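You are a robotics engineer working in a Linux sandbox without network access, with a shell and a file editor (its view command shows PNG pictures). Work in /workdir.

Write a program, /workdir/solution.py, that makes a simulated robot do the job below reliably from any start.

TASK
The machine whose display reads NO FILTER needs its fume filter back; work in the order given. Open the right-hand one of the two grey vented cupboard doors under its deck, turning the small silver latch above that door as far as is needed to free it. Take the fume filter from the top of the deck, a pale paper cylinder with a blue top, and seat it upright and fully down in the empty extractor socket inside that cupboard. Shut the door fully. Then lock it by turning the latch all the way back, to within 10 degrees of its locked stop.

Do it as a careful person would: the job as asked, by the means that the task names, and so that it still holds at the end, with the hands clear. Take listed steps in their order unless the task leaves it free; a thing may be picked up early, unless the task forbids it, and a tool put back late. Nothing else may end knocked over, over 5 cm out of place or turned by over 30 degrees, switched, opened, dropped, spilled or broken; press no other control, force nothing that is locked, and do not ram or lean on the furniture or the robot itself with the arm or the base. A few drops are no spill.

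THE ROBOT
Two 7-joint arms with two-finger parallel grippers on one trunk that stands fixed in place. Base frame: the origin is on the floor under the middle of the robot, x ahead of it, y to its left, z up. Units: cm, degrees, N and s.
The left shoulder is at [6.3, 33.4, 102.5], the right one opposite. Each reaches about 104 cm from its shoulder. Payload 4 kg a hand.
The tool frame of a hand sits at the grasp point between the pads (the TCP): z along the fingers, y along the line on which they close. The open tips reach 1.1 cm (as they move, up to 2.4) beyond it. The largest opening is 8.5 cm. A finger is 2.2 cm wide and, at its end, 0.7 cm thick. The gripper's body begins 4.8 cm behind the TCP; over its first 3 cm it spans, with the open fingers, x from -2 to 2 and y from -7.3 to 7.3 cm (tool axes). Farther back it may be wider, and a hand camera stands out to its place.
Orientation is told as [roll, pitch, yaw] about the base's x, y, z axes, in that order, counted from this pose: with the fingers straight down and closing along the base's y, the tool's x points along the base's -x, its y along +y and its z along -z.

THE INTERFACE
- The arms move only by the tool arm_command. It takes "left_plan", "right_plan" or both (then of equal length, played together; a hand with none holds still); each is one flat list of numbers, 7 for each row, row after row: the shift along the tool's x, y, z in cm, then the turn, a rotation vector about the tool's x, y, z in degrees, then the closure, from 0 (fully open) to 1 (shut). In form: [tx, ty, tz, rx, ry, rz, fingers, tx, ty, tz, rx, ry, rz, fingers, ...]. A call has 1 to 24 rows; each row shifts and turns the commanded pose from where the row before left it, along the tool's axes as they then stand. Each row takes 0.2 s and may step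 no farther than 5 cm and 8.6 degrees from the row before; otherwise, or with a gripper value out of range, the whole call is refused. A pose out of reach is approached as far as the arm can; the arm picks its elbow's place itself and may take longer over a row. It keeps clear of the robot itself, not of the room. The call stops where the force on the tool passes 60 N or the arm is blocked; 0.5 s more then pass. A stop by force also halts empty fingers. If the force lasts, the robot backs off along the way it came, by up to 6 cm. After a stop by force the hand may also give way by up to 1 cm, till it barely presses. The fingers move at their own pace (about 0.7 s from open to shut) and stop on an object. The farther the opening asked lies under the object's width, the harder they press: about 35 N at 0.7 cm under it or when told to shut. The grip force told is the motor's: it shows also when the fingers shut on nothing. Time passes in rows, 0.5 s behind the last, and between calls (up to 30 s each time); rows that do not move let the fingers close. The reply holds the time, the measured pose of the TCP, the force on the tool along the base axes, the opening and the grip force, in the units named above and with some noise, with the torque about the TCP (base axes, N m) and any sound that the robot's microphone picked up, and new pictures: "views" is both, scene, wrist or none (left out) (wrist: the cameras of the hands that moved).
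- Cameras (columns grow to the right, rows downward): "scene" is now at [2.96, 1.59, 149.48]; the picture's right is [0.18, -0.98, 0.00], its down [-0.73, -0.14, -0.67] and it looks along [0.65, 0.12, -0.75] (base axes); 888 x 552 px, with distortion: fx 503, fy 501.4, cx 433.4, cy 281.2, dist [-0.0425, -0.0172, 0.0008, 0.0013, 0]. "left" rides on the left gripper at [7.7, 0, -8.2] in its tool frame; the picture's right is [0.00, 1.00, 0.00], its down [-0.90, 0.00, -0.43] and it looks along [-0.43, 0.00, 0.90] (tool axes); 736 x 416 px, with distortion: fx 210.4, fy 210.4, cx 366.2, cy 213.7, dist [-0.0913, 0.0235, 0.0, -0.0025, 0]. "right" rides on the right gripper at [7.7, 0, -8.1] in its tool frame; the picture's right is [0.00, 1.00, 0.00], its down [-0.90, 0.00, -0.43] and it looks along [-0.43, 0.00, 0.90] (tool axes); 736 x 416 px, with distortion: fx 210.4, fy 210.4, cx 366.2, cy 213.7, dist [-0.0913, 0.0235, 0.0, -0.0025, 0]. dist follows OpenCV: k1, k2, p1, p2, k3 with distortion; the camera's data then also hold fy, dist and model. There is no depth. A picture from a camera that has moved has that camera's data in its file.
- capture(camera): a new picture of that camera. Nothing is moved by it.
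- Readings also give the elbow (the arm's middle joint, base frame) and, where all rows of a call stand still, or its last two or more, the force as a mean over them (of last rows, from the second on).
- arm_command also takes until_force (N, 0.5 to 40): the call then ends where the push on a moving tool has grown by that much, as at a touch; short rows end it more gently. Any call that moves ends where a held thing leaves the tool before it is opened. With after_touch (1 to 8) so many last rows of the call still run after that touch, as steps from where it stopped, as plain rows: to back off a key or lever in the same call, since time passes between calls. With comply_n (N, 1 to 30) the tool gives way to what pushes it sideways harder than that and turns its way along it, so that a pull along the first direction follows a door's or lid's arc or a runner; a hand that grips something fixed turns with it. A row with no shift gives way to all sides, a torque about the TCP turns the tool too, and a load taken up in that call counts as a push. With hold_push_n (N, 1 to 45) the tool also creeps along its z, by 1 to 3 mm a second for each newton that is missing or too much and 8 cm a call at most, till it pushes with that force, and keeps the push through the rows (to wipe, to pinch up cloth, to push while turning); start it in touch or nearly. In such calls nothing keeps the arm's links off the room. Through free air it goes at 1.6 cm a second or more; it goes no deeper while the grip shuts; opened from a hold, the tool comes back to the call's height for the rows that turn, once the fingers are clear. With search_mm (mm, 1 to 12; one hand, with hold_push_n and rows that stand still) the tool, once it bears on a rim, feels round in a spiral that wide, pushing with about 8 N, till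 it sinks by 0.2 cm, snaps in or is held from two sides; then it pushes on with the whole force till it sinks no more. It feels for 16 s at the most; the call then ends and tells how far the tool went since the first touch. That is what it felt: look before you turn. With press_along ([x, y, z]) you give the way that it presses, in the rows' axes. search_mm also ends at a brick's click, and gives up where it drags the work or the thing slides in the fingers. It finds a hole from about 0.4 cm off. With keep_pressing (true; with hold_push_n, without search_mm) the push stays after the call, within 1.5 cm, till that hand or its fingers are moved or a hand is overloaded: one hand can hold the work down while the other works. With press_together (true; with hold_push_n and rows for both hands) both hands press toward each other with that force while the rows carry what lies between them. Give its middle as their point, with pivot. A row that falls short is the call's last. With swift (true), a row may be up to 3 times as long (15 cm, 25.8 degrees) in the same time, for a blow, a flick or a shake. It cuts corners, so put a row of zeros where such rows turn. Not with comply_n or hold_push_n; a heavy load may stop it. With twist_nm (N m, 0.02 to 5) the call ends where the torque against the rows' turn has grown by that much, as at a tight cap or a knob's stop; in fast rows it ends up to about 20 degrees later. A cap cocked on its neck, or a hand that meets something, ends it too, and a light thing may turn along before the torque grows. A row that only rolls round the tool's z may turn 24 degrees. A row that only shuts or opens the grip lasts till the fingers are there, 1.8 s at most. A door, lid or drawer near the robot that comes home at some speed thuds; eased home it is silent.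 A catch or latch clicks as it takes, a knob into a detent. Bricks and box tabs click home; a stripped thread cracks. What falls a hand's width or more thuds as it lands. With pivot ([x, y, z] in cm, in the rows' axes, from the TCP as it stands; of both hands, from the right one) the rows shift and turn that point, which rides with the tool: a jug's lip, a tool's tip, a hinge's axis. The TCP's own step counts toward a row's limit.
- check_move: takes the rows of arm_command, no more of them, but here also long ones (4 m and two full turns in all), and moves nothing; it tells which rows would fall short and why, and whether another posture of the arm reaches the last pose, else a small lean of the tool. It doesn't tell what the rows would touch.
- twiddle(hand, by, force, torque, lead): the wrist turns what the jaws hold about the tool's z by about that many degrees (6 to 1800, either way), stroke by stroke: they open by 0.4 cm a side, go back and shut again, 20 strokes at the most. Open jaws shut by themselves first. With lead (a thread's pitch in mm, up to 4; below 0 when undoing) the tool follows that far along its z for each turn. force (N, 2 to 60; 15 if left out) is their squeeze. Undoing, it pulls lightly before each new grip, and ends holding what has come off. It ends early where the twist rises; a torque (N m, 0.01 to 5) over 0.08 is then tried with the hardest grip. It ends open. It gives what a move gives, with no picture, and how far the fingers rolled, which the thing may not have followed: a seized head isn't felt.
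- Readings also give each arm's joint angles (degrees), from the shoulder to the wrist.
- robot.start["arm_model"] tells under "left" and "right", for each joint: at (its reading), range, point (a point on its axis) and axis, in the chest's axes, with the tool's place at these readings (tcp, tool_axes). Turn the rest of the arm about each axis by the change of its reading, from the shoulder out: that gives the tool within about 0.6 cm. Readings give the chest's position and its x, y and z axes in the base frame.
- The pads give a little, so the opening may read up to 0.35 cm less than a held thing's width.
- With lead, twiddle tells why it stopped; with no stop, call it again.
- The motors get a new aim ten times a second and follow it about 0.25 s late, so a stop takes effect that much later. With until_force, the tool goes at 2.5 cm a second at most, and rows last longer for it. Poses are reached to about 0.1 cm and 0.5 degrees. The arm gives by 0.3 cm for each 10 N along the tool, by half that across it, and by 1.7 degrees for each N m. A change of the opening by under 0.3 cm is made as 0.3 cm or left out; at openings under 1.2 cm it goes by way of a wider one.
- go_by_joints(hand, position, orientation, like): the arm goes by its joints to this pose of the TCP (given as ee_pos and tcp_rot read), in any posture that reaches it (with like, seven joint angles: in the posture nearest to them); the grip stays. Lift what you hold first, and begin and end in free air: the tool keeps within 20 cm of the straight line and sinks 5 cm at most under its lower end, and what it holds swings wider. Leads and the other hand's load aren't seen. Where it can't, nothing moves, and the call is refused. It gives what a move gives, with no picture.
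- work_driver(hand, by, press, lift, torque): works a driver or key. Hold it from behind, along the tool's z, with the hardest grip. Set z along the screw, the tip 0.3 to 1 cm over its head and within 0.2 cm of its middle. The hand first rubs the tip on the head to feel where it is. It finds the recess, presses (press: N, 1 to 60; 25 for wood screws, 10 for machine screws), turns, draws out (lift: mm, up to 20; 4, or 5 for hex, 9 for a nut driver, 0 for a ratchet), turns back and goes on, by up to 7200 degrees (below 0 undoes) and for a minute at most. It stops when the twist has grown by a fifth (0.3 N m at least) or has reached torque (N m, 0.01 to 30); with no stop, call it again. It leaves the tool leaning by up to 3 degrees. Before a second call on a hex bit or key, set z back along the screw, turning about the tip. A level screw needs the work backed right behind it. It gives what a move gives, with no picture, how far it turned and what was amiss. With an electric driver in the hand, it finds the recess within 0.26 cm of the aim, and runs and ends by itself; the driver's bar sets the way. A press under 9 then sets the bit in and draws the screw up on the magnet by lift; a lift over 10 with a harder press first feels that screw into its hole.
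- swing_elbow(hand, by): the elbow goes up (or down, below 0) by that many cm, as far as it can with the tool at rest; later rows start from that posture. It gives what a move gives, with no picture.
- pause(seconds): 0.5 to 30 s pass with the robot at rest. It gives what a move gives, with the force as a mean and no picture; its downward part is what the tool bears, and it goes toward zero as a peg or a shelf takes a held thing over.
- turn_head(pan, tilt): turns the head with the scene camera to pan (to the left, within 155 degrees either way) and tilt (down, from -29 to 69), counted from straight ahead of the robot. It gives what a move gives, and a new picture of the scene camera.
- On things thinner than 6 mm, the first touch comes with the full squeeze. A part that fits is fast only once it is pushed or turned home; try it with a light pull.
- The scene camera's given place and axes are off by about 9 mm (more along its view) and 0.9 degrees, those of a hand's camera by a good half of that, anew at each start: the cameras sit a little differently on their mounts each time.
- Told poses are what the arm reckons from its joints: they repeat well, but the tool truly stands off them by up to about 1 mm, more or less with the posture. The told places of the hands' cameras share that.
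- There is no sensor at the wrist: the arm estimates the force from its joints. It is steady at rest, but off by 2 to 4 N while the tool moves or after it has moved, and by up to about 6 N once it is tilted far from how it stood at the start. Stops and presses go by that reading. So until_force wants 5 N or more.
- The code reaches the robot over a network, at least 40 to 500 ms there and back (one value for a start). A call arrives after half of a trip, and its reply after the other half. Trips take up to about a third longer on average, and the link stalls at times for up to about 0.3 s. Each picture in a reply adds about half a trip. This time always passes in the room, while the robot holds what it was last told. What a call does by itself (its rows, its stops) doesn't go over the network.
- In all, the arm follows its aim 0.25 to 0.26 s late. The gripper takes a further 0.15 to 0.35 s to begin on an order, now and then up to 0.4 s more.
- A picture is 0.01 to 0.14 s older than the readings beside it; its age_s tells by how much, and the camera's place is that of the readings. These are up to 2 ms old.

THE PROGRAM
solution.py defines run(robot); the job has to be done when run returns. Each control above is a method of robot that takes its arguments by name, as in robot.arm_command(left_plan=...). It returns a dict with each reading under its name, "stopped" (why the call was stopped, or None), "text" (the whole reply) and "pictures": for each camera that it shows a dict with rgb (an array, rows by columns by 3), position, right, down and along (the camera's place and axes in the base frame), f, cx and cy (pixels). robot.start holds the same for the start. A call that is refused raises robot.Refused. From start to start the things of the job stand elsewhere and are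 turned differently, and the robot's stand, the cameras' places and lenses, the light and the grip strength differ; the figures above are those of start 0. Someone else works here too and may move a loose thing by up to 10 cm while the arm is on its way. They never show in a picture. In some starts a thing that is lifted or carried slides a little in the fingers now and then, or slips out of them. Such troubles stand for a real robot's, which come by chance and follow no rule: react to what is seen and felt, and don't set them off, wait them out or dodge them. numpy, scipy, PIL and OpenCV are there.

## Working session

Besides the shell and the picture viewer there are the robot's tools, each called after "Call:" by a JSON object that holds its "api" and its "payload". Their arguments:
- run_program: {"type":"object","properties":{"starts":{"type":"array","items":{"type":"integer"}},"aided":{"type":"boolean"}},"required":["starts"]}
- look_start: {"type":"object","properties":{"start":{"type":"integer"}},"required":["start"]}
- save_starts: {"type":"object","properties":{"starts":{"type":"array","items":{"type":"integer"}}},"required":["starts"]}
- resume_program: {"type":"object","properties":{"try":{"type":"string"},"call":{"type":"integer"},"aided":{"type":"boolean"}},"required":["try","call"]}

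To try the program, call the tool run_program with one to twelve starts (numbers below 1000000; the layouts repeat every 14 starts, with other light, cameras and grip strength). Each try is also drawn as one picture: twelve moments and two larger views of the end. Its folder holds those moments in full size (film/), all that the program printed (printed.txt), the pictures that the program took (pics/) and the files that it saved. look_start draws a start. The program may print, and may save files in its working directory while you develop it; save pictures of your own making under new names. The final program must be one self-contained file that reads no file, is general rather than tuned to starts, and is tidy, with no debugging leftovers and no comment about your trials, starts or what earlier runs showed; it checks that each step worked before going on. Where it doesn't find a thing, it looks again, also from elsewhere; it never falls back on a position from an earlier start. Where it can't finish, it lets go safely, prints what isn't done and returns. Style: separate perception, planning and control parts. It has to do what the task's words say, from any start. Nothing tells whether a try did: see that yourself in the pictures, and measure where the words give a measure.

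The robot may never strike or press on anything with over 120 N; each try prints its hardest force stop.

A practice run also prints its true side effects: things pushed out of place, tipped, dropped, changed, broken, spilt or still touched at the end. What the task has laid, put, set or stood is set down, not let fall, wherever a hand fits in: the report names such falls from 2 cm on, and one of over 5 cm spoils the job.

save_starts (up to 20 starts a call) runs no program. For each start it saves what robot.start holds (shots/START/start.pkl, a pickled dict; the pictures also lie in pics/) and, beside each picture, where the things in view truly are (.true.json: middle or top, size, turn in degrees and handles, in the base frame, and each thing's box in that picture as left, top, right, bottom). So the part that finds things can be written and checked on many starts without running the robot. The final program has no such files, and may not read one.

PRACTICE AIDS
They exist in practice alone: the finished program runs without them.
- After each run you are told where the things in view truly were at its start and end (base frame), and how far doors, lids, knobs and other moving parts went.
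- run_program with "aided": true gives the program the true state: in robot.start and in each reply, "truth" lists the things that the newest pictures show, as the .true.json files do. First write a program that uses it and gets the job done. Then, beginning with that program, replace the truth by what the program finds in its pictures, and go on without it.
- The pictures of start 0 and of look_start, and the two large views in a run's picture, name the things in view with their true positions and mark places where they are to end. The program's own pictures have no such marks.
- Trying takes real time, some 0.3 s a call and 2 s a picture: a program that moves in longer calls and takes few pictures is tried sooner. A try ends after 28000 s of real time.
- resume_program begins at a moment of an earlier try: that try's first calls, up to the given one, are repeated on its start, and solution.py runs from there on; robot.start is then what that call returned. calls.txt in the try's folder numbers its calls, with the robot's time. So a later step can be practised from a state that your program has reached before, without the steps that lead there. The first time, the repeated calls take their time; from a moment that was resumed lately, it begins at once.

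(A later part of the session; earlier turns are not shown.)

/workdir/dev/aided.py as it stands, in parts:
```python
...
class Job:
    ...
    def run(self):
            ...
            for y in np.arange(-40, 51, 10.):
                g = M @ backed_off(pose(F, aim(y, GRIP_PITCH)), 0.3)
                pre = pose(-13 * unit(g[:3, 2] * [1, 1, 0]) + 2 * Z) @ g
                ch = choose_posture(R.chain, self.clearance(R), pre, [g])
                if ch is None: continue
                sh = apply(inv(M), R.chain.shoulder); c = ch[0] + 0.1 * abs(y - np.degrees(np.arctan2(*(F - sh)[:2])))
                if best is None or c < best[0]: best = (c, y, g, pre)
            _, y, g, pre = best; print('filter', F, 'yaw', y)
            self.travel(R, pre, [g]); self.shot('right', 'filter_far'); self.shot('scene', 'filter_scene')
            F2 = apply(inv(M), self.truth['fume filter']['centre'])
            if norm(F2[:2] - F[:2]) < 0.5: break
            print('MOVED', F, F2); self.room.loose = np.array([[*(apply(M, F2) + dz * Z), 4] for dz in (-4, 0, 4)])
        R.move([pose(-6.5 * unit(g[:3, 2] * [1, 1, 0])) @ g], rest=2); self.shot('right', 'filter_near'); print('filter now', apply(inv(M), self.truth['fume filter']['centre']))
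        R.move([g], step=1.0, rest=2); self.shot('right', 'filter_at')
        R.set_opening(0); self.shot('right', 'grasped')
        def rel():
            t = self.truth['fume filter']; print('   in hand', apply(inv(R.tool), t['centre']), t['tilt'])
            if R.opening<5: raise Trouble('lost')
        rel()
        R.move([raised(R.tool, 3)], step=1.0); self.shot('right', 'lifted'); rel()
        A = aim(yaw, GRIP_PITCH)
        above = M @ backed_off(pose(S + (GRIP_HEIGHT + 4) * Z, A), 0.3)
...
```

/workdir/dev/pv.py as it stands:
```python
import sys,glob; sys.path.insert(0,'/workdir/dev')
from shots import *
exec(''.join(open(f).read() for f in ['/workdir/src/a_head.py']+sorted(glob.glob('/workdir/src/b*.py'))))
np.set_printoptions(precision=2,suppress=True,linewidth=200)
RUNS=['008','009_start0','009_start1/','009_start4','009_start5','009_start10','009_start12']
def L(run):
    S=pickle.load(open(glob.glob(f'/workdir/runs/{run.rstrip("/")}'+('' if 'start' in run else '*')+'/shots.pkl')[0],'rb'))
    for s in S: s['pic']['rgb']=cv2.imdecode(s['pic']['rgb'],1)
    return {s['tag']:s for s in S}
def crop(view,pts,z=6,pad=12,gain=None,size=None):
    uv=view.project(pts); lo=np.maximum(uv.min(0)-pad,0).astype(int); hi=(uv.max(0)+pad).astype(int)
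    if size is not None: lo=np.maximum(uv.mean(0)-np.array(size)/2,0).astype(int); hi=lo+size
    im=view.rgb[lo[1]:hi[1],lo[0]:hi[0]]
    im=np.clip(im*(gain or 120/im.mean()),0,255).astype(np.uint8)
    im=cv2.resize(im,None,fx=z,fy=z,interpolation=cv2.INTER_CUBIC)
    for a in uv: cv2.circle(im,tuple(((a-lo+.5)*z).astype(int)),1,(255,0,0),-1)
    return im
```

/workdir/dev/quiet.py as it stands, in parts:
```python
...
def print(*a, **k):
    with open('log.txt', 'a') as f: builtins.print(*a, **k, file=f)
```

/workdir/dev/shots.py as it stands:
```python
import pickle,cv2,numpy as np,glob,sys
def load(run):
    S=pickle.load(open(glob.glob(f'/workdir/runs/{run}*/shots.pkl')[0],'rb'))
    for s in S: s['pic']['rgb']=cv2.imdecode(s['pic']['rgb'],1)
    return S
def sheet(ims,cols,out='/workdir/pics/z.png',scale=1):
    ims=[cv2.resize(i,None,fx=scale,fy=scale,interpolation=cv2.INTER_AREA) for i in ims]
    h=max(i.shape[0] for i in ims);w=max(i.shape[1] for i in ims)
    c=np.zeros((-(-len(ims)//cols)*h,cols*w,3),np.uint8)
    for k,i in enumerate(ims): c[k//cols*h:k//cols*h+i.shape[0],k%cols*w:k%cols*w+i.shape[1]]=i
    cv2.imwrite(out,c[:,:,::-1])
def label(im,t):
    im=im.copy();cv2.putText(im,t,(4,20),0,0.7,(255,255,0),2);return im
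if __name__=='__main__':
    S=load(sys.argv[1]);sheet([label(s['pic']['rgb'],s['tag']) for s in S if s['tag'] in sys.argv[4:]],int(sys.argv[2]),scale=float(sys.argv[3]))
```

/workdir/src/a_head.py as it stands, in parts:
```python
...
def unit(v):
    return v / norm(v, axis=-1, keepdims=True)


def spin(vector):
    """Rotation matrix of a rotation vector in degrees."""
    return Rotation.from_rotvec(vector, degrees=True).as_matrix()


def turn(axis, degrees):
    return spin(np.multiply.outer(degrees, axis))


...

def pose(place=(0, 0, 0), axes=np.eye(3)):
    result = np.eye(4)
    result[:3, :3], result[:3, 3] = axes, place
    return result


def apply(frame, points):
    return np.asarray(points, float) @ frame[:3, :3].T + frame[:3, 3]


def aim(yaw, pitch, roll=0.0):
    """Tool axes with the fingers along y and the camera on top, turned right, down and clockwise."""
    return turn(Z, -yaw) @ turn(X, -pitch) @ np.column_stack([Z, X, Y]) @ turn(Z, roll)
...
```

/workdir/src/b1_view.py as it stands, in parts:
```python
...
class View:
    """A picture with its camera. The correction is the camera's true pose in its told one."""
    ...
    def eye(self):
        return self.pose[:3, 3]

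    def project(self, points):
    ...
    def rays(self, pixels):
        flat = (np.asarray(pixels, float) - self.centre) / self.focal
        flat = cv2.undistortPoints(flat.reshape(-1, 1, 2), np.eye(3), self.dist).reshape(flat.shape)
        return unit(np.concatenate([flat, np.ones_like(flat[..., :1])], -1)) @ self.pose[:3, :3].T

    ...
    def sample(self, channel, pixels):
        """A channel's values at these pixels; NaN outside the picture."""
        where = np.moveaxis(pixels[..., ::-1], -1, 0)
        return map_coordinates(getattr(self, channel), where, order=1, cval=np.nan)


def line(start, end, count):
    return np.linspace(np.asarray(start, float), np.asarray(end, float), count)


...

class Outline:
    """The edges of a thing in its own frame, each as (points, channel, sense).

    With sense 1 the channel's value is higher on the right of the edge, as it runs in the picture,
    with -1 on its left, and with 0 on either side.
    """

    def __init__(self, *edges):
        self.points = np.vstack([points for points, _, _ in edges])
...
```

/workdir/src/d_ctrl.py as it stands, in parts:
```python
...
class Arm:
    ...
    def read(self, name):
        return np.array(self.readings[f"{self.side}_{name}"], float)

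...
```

View /workdir/pics/z.png

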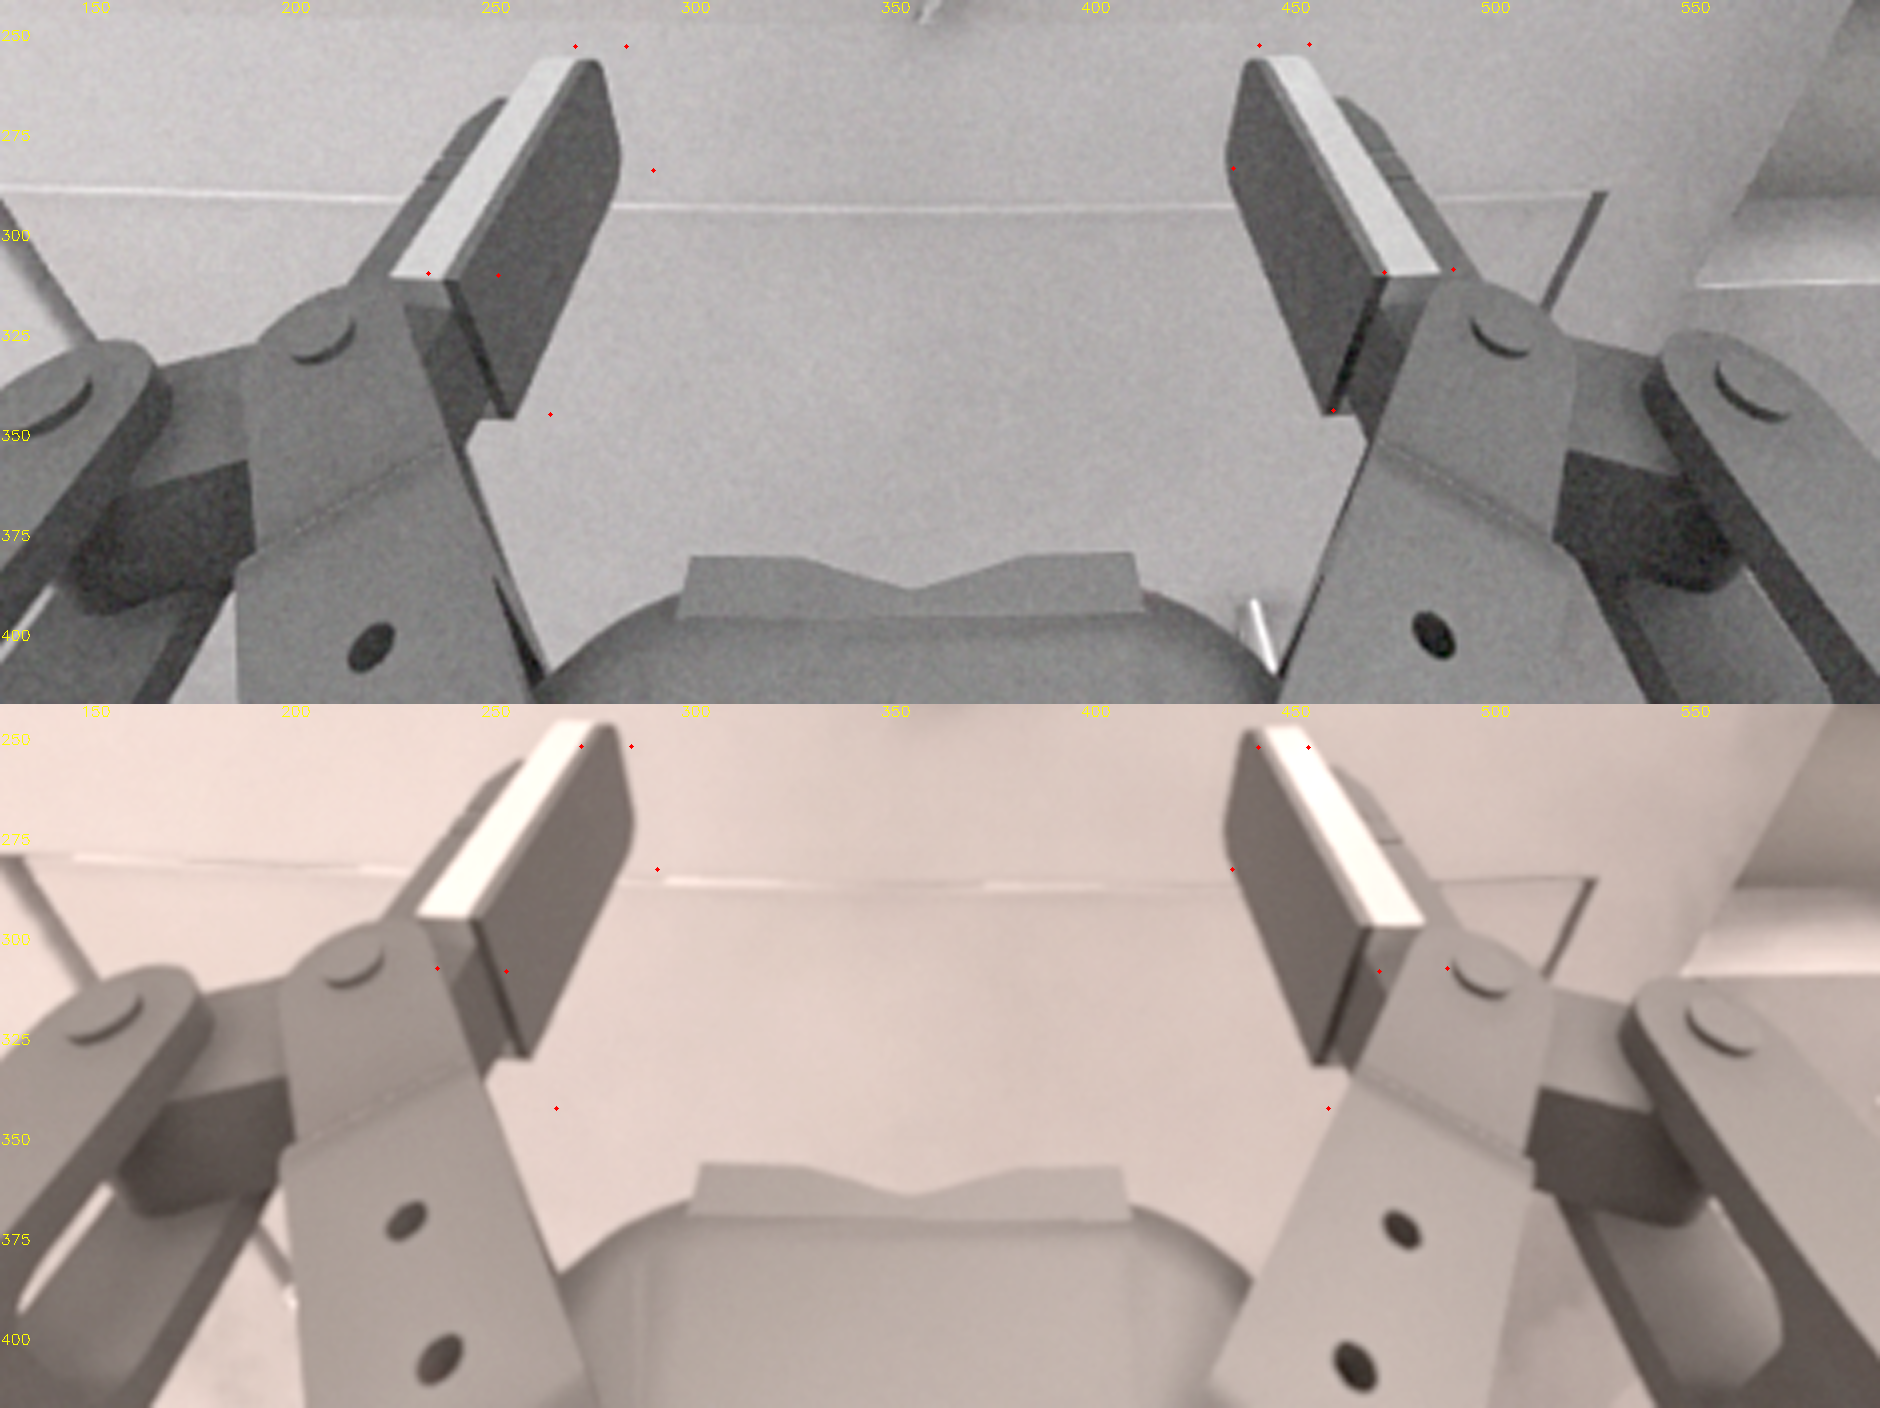

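```bash
cd /workdir; python3 - <<'E'
s=open('src/b1_view.py').read()
i=s.index('class Outline:')
s=s[:i]+'''def grid(*ranges):
    """All combinations of values, each running from its first to its last by its step."""
    axes = [np.arange(first, last + step / 2, step) for first, last, step in ranges]
    return np.stack(np.meshgrid(*axes, indexing="ij"), -1).reshape(-1, len(axes))


# How an edge shows, from a channel's values to its left, on it and to its right as it runs in the picture.
PROFILES = {
    "rises": lambda left, on, right: right - left,
    "falls": lambda left, on, right: left - right,
    "changes": lambda left, on, right: np.abs(right - left),
    "ridge": lambda left, on, right: 2 * on - left - right - np.abs(right - left) / 2,
    "groove": lambda left, on, right: left + right - 2 * on - np.abs(right - left) / 2,
}
FAINT = 0.1                         # contrast of an edge that just shows well


def contrast(view, edge, offsets, width):
    """Pixels and normals of an edge (points, channel, profile), and its contrast at offsets along them."""
    points, channel, profile = edge
    pixels = view.project(points)
    normals = unit(np.gradient(pixels, axis=-2) + 1e-9)[..., ::-1] * [-1, 1]
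    values = [view.sample(channel, pixels[..., None, :] + normals[..., None, :] * (offsets + side)[:, None])
              for side in (-width, 0, width)]
    return pixels, normals, np.nan_to_num(PROFILES[profile](*values))


def search(view, outline, trials, width=2.0):
    """The trial parameters at which an outline shows best, and how well from about 0 to 1.

    An outline is a function from stacked parameters to a thing's edges in the base frame.
    """
    scores = np.concatenate([
        np.concatenate([np.tanh(contrast(view, edge, np.zeros(1), width)[2][..., 0] / FAINT / 2)
                        for edge in outline(batch)], -1).mean(-1)
        for batch in np.array_split(trials, len(trials) // 2000 + 1)])
    return trials[np.argmax(scores)], scores.max()


def refine(view, outline, guess, spread, reaches=(4, 3, 2, 2), usual=None):
    """Parameters that lay an outline on the picture's edges, and the share of it that was found.

    They are expected within about the spread of their usual values, or else of the guess.
    """
    values = np.array(guess, float)
    usual = values if usual is None else usual
    for reach in reaches:
        offsets = np.linspace(-reach, reach, 10 * reach + 1)
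        found = [contrast(view, edge, offsets, 1.5) for edge in outline(values)]
        pixels, normals, contrasts = (np.concatenate(part) for part in zip(*found))
        best = np.argmax(contrasts * (1 - 0.3 * (offsets / reach) ** 2), 1)
        weights = np.tanh(np.maximum(contrasts[np.arange(len(best)), best], 0) / FAINT)
        pixels = pixels + normals * offsets[best, None]

        def misses(trial):
            points = np.concatenate([edge[0] for edge in outline(trial)])
            return np.sum((view.project(points) - pixels) * normals, 1)

        def residuals(trial):
            miss = misses(trial)
            return np.append(2 * weights * miss / np.sqrt(1 + np.abs(miss) * 3 / reach), (trial - usual) / spread)

        values = least_squares(residuals, values, x_scale=spread).x
    return values, np.mean((np.abs(misses(values)) < 1) & (weights > 0.25))

'''
open('src/b1_view.py','w').write(s)
s=open('src/a_head.py').read()
s=s.replace('''def pose(place=(0, 0, 0), axes=np.eye(3)):
    result = np.eye(4)
    result[:3, :3], result[:3, 3] = axes, place
    return result


def apply(frame, points):
    return np.asarray(points, float) @ frame[:3, :3].T + frame[:3, 3]
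''','''def pose(place=(0, 0, 0), axes=np.eye(3)):
    """A pose, or a stack of them."""
    result = np.tile(np.eye(4), np.broadcast_shapes(np.shape(place)[:-1], axes.shape[:-2]) + (1, 1))
    result[..., :3, :3], result[..., :3, 3] = axes, place
    return result


def apply(frame, points):
    """Takes points out of a frame, or out of each of a stack of frames."""
    shift = frame[..., None, :3, 3] if frame.ndim > 2 else frame[:3, 3]
    return np.asarray(points, float) @ frame[..., :3, :3].swapaxes(-1, -2) + shift
''')
open('src/a_head.py','w').write(s)
E
cat > /tmp/t.py <<'E'
exec(open('/workdir/dev/pv.py').read())
S=L('009_start4')
for k,v in S['released']['truth'].items(): print(k,v)
print(S['released']['M'])
for r in RUNS:
    S=L(r); print(r, len(S), S['filter_near']['truth']['fume filter'])
E
python3 /tmp/t.py
```

```text
first filter cupboard door {'name': 'first filter cupboard door', 'centre': [40.0, 12.9, 43.7], 'handles': [[26.9, 6.3, 49.8]], 'moves': 'turns', 'axis': [0.0, 0.0, -1.0], 'pivot': [52.8, 26.7, 86.0], 'now': 91.2, 'shut_open': [0.0, 95.0]}
fume filter {'name': 'fume filter', 'centre': [77.1, 21.8, 58.5], 'size': [6.4, 6.4, 14.0], 'yaw': -21.0, 'tilt': 0, 'foot_top_z': [51.5, 65.5]}
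first filter cupboard latch {'name': 'first filter cupboard latch', 'centre': [68.3, 15.6, 82.2], 'handles': [[67.9, 10.6, 82.4]], 'moves': 'turns', 'axis': [0.71, 0.71, 0.0], 'pivot': [68.8, 11.5, 82.4], 'now': 87.8, 'shut_open': [0.0, 90.0]}
first supply cupboard latch {'name': 'first supply cupboard latch', 'centre': [45.5, 38.4, 79.1], 'handles': [[42.8, 35.7, 82.4]], 'moves': 'turns', 'axis': [0.71, 0.71, 0.0], 'pivot': [43.7, 36.6, 82.4], 'now': 0.0, 'shut_open': [0.0, 90.0]}
ceramic blank {'name': 'ceramic blank', 'centre': [69.2, -33.0, 90.5], 'size': [13.7, 19.0, 0.1], 'yaw': -45.0, 'tilt': 90, 'foot_top_z': [83.6, 97.3]}
copper-clad board {'name': 'copper-clad board', 'centre': [101.0, 26.0, 86.1], 'size': [13.8, 19.0, 0.1], 'yaw': 44.0, 'tilt': 0, 'foot_top_z': [86.0, 86.1]}
first extractor socket {'name': 'first extractor socket', 'top': [77.1, 21.9, 51.5], 'size': [6.9, 6.9], 'yaw': -45.0}
first supply cupboard door {'name': 'first supply cupboard door', 'centre': [38.5, 42.6, 43.7], 'handles': [[46.4, 28.6, 49.8]], 'moves': 'turns', 'axis': [0.0, 0.0, -1.0], 'pivot': [23.3, 56.1, 86.0], 'now': 0.0, 'shut_open': [0.0, 95.0]}
first chuck fixture {'name': 'first chuck fixture', 'centre': [92.3, 45.2, 77.8], 'moves': 'slides', 'axis': [0.71, 0.71, 0.0], 'now': 0.0, 'shut_open': [0.0, 32.3]}
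first pit shutter {'name': 'first pit shutter', 'centre': [103.7, 33.6, 85.7], 'moves': 'slides', 'axis': [-0.71, 0.71, 0.0], 'now': 0.0, 'shut_open': [20.0, 0.0]}
[[ 0.71  0.71  0.   68.8 ]
 [-0.71  0.71  0.   11.5 ]
 [ 0.    0.    1.    0.  ]
 [ 0.    0.    0.    1.  ]]
008 28 {'name': 'fume filter', 'centre': [87.3, 21.6, 93.0], 'size': [6.4, 6.4, 14.0], 'yaw': -33.0, 'tilt': 0, 'foot_top_z': [86.0, 100.0]}
009_start0 28 {'name': 'fume filter', 'centre': [80.8, -9.7, 93.0], 'size': [6.4, 6.4, 14.0], 'yaw': 141.0, 'tilt': 0, 'foot_top_z': [86.0, 100.0]}
009_start1/ 28 {'name': 'fume filter', 'centre': [85.7, 21.2, 93.0], 'size': [6.4, 6.4, 14.0], 'yaw': -173.0, 'tilt': 0, 'foot_top_z': [86.0, 100.0]}
009_start4 28 {'name': 'fume filter', 'centre': [64.2, 21.1, 93.0], 'size': [6.4, 6.4, 14.0], 'yaw': -16.0, 'tilt': 0, 'foot_top_z': [86.0, 100.0]}
009_start5 28 {'name': 'fume filter', 'centre': [42.2, 27.5, 93.0], 'size': [6.4, 6.4, 14.0], 'yaw': -144.0, 'tilt': 0, 'foot_top_z': [86.0, 100.0]}
009_start10 28 {'name': 'fume filter', 'centre': [79.9, 20.3, 93.0], 'size': [6.4, 6.4, 14.0], 'yaw': -52.0, 'tilt': 0, 'foot_top_z': [86.0, 100.0]}
009_start12 28 {'name': 'fume filter', 'centre': [57.1, 34.2, 93.0], 'size': [6.4, 6.4, 14.0], 'yaw': -50.0, 'tilt': 0, 'foot_top_z': [86.0, 100.0]}
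```

```bash
cd /workdir; cat > dev/calib.py <<'E'
exec(open('/workdir/dev/pv.py').read())
import copy
P0=dict(px=1.1,pz0=1.1,pz1=-2.65,py1=4.4,py2=4.95,pxb=-1.1,palmx=1.0,palmz=-4.8,palmy=1.9,deck_y=-0.2,deck_z=86.,door_y=-0.3,door_z=75.6,lr=0.72,ly=-0.4,capr=3.2,capl=12.5,capt=13.9,gapl=-23.,gapr=15.6,so=3.85,si=3.45,sz=54.5)
SP=dict(px=.03,pz0=.1,pz1=.1,py1=.2,py2=.2,pxb=.03,palmx=1,palmz=.3,palmy=.5,deck_y=.3,deck_z=.1,door_y=.3,door_z=.3,lr=.2,ly=.2,capr=.05,capl=.5,capt=.1,gapl=.5,gapr=.5,so=.3,si=.05,sz=.5)
def mirrored(edges):
    return edges+[((p*[1,-1,1])[::-1],c,k) for p,c,k in edges]
def gripper(p):
    return mirrored([(line((p['pxb'],4.25,.7),(p['pxb'],4.25,-2.4),10),'light','rises'),
      (line((.8,4.25,p['pz0']),(-.6,4.25,p['pz0']),5),'light','rises'),
      (line((p['px'],p['py1'],.8),(p['px'],p['py1'],-2.4),8),'light','falls'),
      (line((p['px'],4.55,p['pz1']),(p['px'],4.8,p['pz1']),4),'light','falls'),
      (line((p['px'],p['py2'],-.3),(p['px'],p['py2'],-2.4),6),'light','rises'),
      (line((p['palmx'],1.05,p['palmz']),(p['palmx'],1.6,p['palmz']),6),'light','falls')])
def place(f,edges): return [(apply(f,q),c,k) for q,c,k in edges]
def cap(p,F,eye):
    a=np.degrees(np.arctan2(*(eye-F)[1::-1])); f=pose(F-7*Z,turn(Z,a)); d=norm((eye-F)[:2]); t=np.degrees(np.arccos(3.2/d))
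    return place(f,[(arc(p['capr'],p['capl'],-t+8,t-8,16),'blue','falls'),(arc(p['capr'],p['capt'],t+5,355-t,24),'blue','falls')])
def edges(p,tag,s,eye):
    M=s['M']; E=[]
    if tag in('unlock_near','unlock_after','unlock_far','lock_near'):
        E+=place(s['tool'],gripper(p))
        E+=place(M,[(line((-22,p['deck_y'],p['deck_z']),(14,p['deck_y'],p['deck_z']),24),'light','rises'),
          (line((-5,p['door_y'],p['door_z']),(5,p['door_y'],p['door_z']),10),'light','ridge'),
          (arc(p['lr'],0,140,40,9)[:,[0,2,1]]+[0,p['ly'],82.4],'light','ridge')])
    if tag in('filter_far','filter_near','filter_at'):
        E+=cap(p,np.array(s['truth']['fume filter']['centre']),eye)
    if tag in('filter_far','top36','top30','carried'):
        u=apply(inv(M),eye)[0]
        E+=place(M,[(line((u-12,p['deck_y'],p['deck_z']),(min(u+12,14),p['deck_y'],p['deck_z']),16),'light','rises')]) if tag=='filter_far' else []
    return E
def corr(c): return pose(c[:3],spin(c[3:]))
if __name__=='__main__':
  D=[L(r) for r in RUNS]; tags=['unlock_near','unlock_far','lock_near','filter_far','filter_near','filter_at']
  V=[{t:View(S[t]['pic']) for t in tags if t in S} for S in D]
  told=[{t:v.pose.copy() for t,v in W.items()} for W in V]
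  keys=list(P0); C=np.zeros((7,6))
  for i,S in enumerate(D):
    v=V[i]['unlock_near']; T=S['unlock_near']['tool']; G=gripper(P0)[:5]+gripper(P0)[6:11]
    f=lambda c: place(v.pose@inv(pose(c[...,:3],spin(c[...,3:])))@inv(v.pose)@T,G)
    c,sc=search(v,f,np.pad(grid(*[(-1.2,1.2,.15)]*3),((0,0),(0,3))),3)
    C[i],sh=refine(v,f,c,np.array([.3]*3+[.3]*3),usual=np.zeros(6)); print(RUNS[i],c,sc,C[i],sh)
  x=np.append(C.ravel(),[P0[k] for k in keys]); x0=np.append(np.zeros(42),[P0[k] for k in keys]); sp=np.append(np.tile([.3]*3+[.4]*3,7),[SP[k] for k in keys])
  def each(x):
    p=dict(zip(keys,x[42:]))
    for i,S in enumerate(D):
        for t,v in V[i].items():
            v.pose=told[i][t]@corr(x[6*i:6*i+6]); yield v,edges(p,t,S[t],told[i][t][:3,3])
  for reach in (14,8,4,3,2,2):
    obs=[]
    for v,E in each(x):
        off=np.linspace(-reach,reach,10*reach+1)
        px,n,c=(np.concatenate(q) for q in zip(*[contrast(v,e,off,1.5) for e in E]))
        b=np.argmax(c*(1-.6*(off/reach)**2),1); obs.append((px+n*off[b,None],n,np.tanh(np.maximum(c[np.arange(len(b)),b],0)/.1)))
    def res(x):
        r=np.concatenate([w*np.sum((v.project(np.concatenate([e[0] for e in E]))-px)*n,1) for (v,E),(px,n,w) in zip(each(x),obs)])
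        return np.append(r,(x-x0)/sp*.5)
    o=least_squares(res,x,x_scale=sp,loss='cauchy',f_scale=reach/4,max_nfev=12); x=o.x; print(reach,np.median(abs(o.fun)))
  print(x[:42].reshape(7,6)); p=dict(zip(keys,x[42:].round(3).tolist())); print(p)
  pickle.dump((x[:42].reshape(7,6),p),open('/workdir/dev/calib.pkl','wb'))
  ims=[]
  for k,(v,E) in enumerate(each(x)):
    if k<6:
        im=cv2.resize(np.clip(v.rgb*1.3,0,255).astype(np.uint8),None,fx=2,fy=2)
        for a in v.project(np.concatenate([e[0] for e in E])): cv2.circle(im,tuple(((a+.5)*2).astype(int)),1,(255,0,0),-1)
        ims.append(im[100:,300:1200])
  sheet([ims[0],ims[1],ims[3],ims[5]],2)
E
time python3 dev/calib.py
```

```text
008 [-0.15  0.15  0.3   0.    0.    0.  ] 0.9993568 [-0.19  0.2   0.33  0.22 -0.07 -0.11] 0.9545454545454546
009_start0 [ 0.3 -0.   0.3  0.   0.   0. ] 0.99967843 [0.22 0.08 0.28 0.09 0.24 0.03] 1.0
009_start1/ [ 0.15 -0.15  0.45  0.    0.    0.  ] 0.9991001 [ 0.07 -0.07  0.54  0.08  0.31  0.33] 1.0
009_start4 [-0.   -0.15 -0.45  0.    0.    0.  ] 0.99933416 [-0.09 -0.12 -0.44  0.11  0.04 -0.17] 0.9696969696969697
009_start5 [ 0.15 -0.45 -0.6   0.    0.    0.  ] 0.9969583 [ 0.1  -0.3  -0.52  0.22 -0.29 -0.37] 0.9696969696969697
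009_start10 [-0.   0.3  0.6  0.   0.   0. ] 0.9992058 [-0.05  0.34  0.59  0.07 -0.1  -0.25] 1.0
009_start12 [ 0.3   0.45 -0.    0.    0.    0.  ] 0.9985126 [ 0.22  0.5   0.05  0.13 -0.01 -0.33] 0.9696969696969697
14 0.4011265442379932
8 0.35980130120263176
4 0.3083147505019706
3 0.23002121637512518
2 0.20268167817589355
2 0.20177777340050815
[[-0.23  0.18  0.33  0.08  0.1  -0.21]
 [ 0.19  0.03  0.26 -0.1   0.52 -0.02]
 [ 0.08 -0.11  0.51 -0.37  0.4   0.55]
 [-0.15 -0.17 -0.41 -0.17  0.25 -0.21]
 [ 0.15 -0.26 -0.54  0.43 -0.47 -0.2 ]
 [-0.08  0.26  0.58 -0.27 -0.03 -0.19]
 [ 0.18  0.47 -0.03  0.04  0.19 -0.45]]
{'px': 1.102, 'pz0': 1.026, 'pz1': -2.656, 'py1': 4.385, 'py2': 4.944, 'pxb': -1.019, 'palmx': 0.888, 'palmz': -4.784, 'palmy': 1.9, 'deck_y': -0.101, 'deck_z': 86.015, 'door_y': -0.091, 'door_z': 75.691, 'lr': 0.725, 'ly': -0.613, 'capr': 3.132, 'capl': 12.814, 'capt': 14.013, 'gapl': -23.0, 'gapr': 15.6, 'so': 3.85, 'si': 3.45, 'sz': 54.5}
real	0m29.575s
user	0m33.084s
sys	0m0.702s
```

View /workdir/pics/z.png

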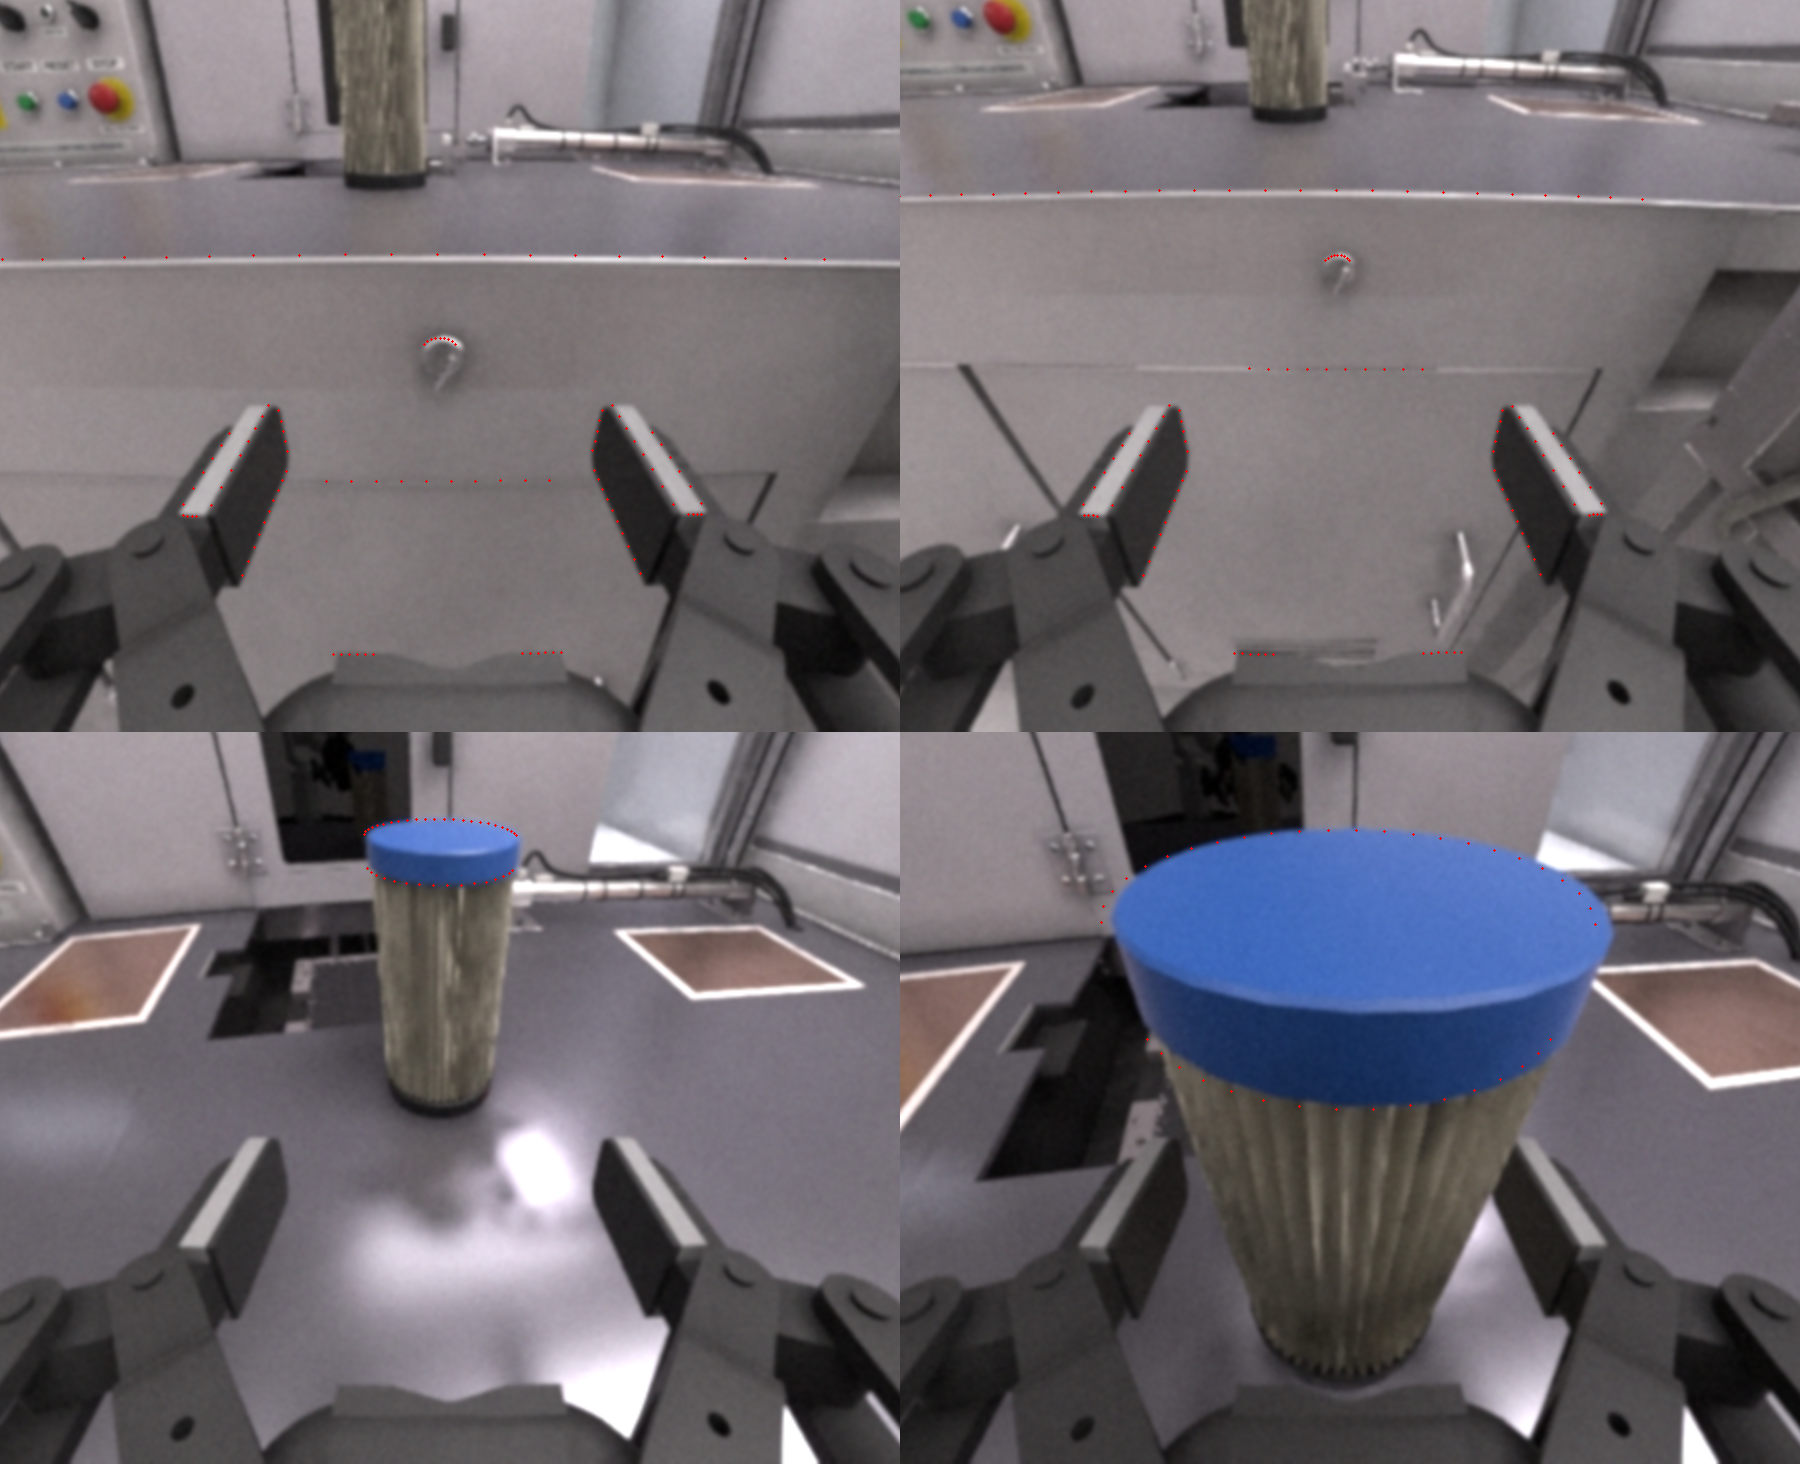

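```bash
cd /workdir; cat > /tmp/t.py <<'E'
exec(open('/workdir/dev/pv.py').read())
C,P=pickle.load(open('/workdir/dev/calib.pkl','rb'))
ims=[];A=[];B=[]
for i,r in enumerate(RUNS):
    S=L(r)
    for t,s in S.items():
        scene=s['pic']['rgb'].shape[1]>800
        v=View(s['pic'],np.eye(4) if scene else pose(C[i,:3],spin(C[i,3:])))
        m=((v.green>0.3)).astype(np.uint8)
        n,lab,st,ce=cv2.connectedComponentsWithStats(cv2.morphologyEx(m,cv2.MORPH_CLOSE,np.ones((5,11),np.uint8)))
        if n<2: continue
        k=1+np.argmax(st[1:,4]); x,y,w,h,a=st[k]
        if a<300 or x<2 or y<2 : continue
        print(r,t,st[k])
        if t in('machine','display','unlock_near','filter_far','lock_near','carried'): 
            ims.append(label(cv2.resize(s['pic']['rgb'][max(y-12,0):y+h+12,max(x-12,0):x+w+12],None,fx=2,fy=2),t))
        if t in('machine','unlock_near','filter_far','unlock_far','filter_near'):
            Mi=inv(s['M']); e=apply(Mi,v.eye); d=Mi[:3,:3]@v.rays(ce[k]); Q=np.eye(3)-np.outer(d,d); A.append(Q);B.append(Q@e)
x=np.linalg.lstsq(np.vstack(A),np.concatenate(B),rcond=None)[0]; print(x,[norm(a@x-b).round(1) for a,b in zip(A,B)])
sheet(ims,6)
E
python3 /tmp/t.py | tail -30
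```

```text
008 display [  55   28  117   51 2989]
009_start0 machine [  55   68  126   55 3360]
009_start0 open [  55   69  126   53 3360]
009_start0 filter_scene [  55   68  126   55 3364]
009_start0 mouth_scene [  56   68  125   55 3358]
009_start0 display [  55   69  126   53 3276]
009_start1/ machine [  86   45  118   52 3096]
009_start1/ open [  86   45  118   52 3097]
009_start1/ filter_scene [  86   45  118   52 3096]
009_start1/ mouth_scene [  86   45  118   51 3093]
009_start1/ display [  86   45  118   51 3028]
009_start5 machine [  64   84  116   50 2812]
009_start5 unlock_after [ 103    9   83   25 1714]
009_start5 open [  64   85  116   49 2812]
009_start5 filter_scene [  64   84  116   50 2813]
009_start5 mouth_scene [  64   84  116   50 2804]
009_start5 display [  65   84  115   50 2720]
009_start5 lock_near [ 108    6   81   25 1602]
009_start5 lock_after [ 103    4   83   26 1700]
009_start10 machine [  69   73  113   48 2721]
009_start10 open [  69   73  113   48 2730]
009_start10 filter_scene [  69   73  113   48 2722]
009_start10 mouth_scene [  69   73  113   48 2723]
009_start10 display [  69   73  113   48 2727]
009_start12 machine [ 106   82  110   47 2601]
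009_start12 open [ 106   82  110   47 2608]
009_start12 filter_scene [ 106   82  110   47 2603]
009_start12 mouth_scene [ 106   83  110   46 2603]
009_start12 display [ 106   83  110   46 2536]
[-54.98  38.78 118.28] [np.float64(0.5), np.float64(1.6), np.float64(1.5), np.float64(1.4), np.float64(1.1), np.float64(0.8)]
```

View /workdir/pics/z.png

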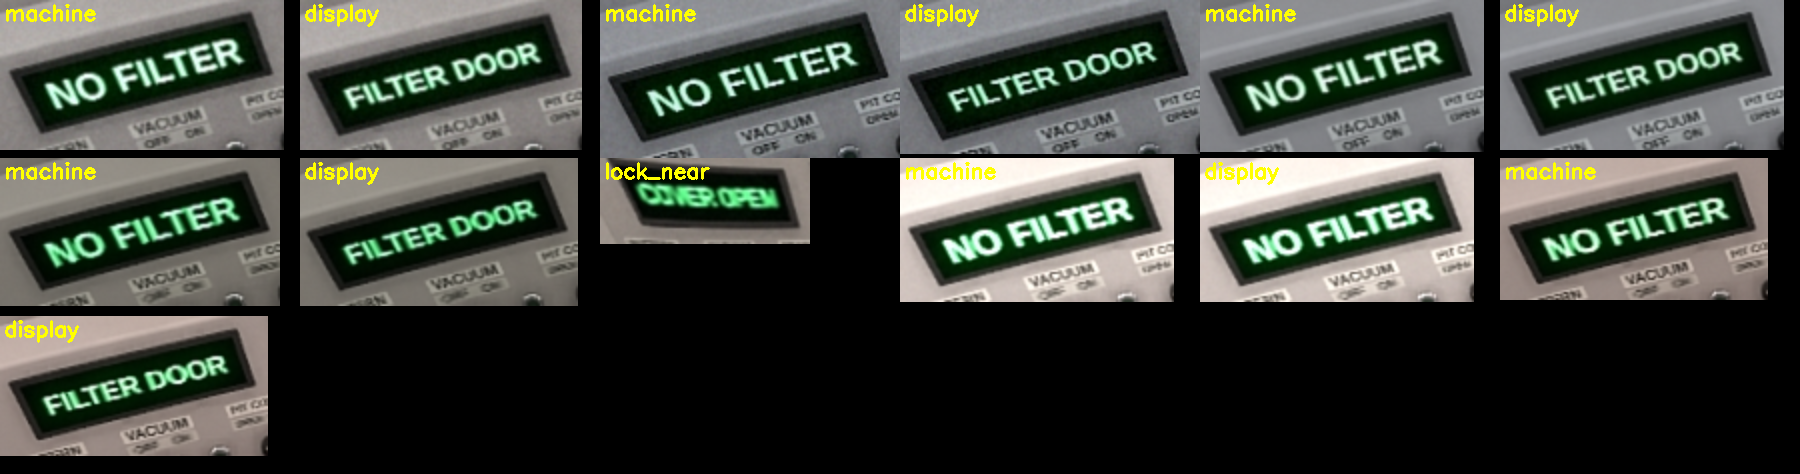

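```bash
cd /workdir; cat > /tmp/t.py <<'E'
exec(open('/workdir/dev/pv.py').read())
C,P=pickle.load(open('/workdir/dev/calib.pkl','rb'))
A=[];B=[]
for i,r in enumerate(RUNS):
    S=L(r)
    for t,s in S.items():
        scene=s['pic']['rgb'].shape[1]>800
        v=View(s['pic'],np.eye(4) if scene else pose(C[i,:3],spin(C[i,3:])))
        m=((v.green>0.3)).astype(np.uint8)
        n,lab,st,ce=cv2.connectedComponentsWithStats(cv2.morphologyEx(m,cv2.MORPH_CLOSE,np.ones((5,11),np.uint8)))
        if n<2: continue
        k=1+np.argmax(st[1:,4]); x,y,w,h,a=st[k]
        if a<300 or x<2 or y<2 : continue
        if t=='machine' or not scene:
            Mi=inv(s['M']); e=apply(Mi,v.eye); d=Mi[:3,:3]@v.rays(ce[k]); Q=np.eye(3)-np.outer(d,d); A.append(Q);B.append(Q@e); print(r,t,e)
x=np.linalg.lstsq(np.vstack(A),np.concatenate(B),rcond=None)[0]; print(x,np.array([norm(a@x-b) for a,b in zip(A,B)]))
ims=[]
for k in range(14):
    st=pickle.load(open(f'/workdir/shots/{k}/start.pkl','rb')); ims.append(st['pictures']['scene']['rgb']); print(k,st['head pan, tilt'],end=' ')
sheet(ims,5,scale=.45)
E
python3 /tmp/t.py | tail -30; cat dev/lib.py | head -40
```

```text
008 machine [-50.03 -53.16 149.65]
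009_start0 machine [-50.01 -43.12 149.68]
009_start1/ machine [-55.04 -48.14 149.67]
009_start5 machine [-45.09 -43.12 149.66]
009_start5 unlock_after [  0.11 -14.58  90.59]
009_start5 lock_near [  0.09 -14.56  90.55]
009_start5 lock_after [  0.16 -14.52  90.51]
009_start10 machine [-45.02 -48.15 149.66]
009_start12 machine [-50.03 -43.13 149.67]
[-55.66  49.63 114.33] [0.8  1.99 0.98 1.78 0.18 0.12 0.16 0.71 1.01]
0 [10.5, 48.2] 1 [11.5, 49.1] 2 [32.1, 56.6] 3 [23.7, 57.4] 4 [-1.5, 56.1] 5 [27.1, 62.0] 6 [15.0, 49.0] 7 [-2.7, 51.9] 8 [18.7, 49.1] 9 [3.7, 47.2] 10 [-1.2, 50.3] 11 [13.7, 57.4] 12 [25.1, 60.8] 13 [-14.5, 58.2] import numpy as np, cv2, json, pickle
from scipy.spatial.transform import Rotation as Rot
def load(path):
    d=json.load(open(path[:-4]+'.json'))
    d={k:(np.array(v,float) if isinstance(v,list) else v) for k,v in d.items()}
    d['rgb']=cv2.imread(path)[:,:,::-1].copy()
    return d
def KR(p):
    K=np.array([[p['f'],0,p['cx']],[0,p.get('fy',p['f']),p['cy']],[0,0,1.]])
    R=np.array([p['right'],p['down'],p['along']],float)
    return K,R
def proj(p,X):
    K,R=KR(p); X=np.atleast_2d(X).astype(float)
    c=(X-p['position'])@R.T
    uv,_=cv2.projectPoints(c,np.zeros(3),np.zeros(3),K,np.array(p['dist'],float))
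    return uv.reshape(-1,2)
def ray(p,uv):
    K,R=KR(p)
    x=cv2.undistortPointsIter(np.array(uv,float).reshape(-1,1,2),K,np.array(p['dist'],float),None,None,(3,50,1e-9)).reshape(-1,2)
    d=np.c_[x,np.ones(len(x))]@R
    return d/np.linalg.norm(d,axis=1,keepdims=True)
def hit(p,uv,nrm,d0):
    d=ray(p,uv); nrm=np.array(nrm,float)
    t=(d0-p['position']@nrm)/(d@nrm)
    return p['position']+t[:,None]*d
s=np.sqrt(.5)
U=np.array([s,-s,0]);N=np.array([s,s,0]);Z=np.array([0,0,1.])
M=np.array([U,N,Z])
LATCH={0:(50.5,46.8),1:(55.5,51.8),2:(45.5,51.8),3:(50.5,51.8),4:(40.5,56.8),5:(45.5,46.8),6:(45.5,51.8),7:(45.5,51.8),8:(50.5,56.8),9:(50.5,46.8),10:(45.5,51.8),11:(50.5,46.8),12:(50.5,46.8),13:(50.5,46.8)}
def origin(i):
    u,n=LATCH[i%14]; return u*U+n*N
def tri(os_,ds):
    A=np.zeros((3,3));b=np.zeros(3)
    for o,d in zip(os_,ds):
        P=np.eye(3)-np.outer(d,d);A+=P;b+=P@o
    return np.linalg.solve(A,b)
```

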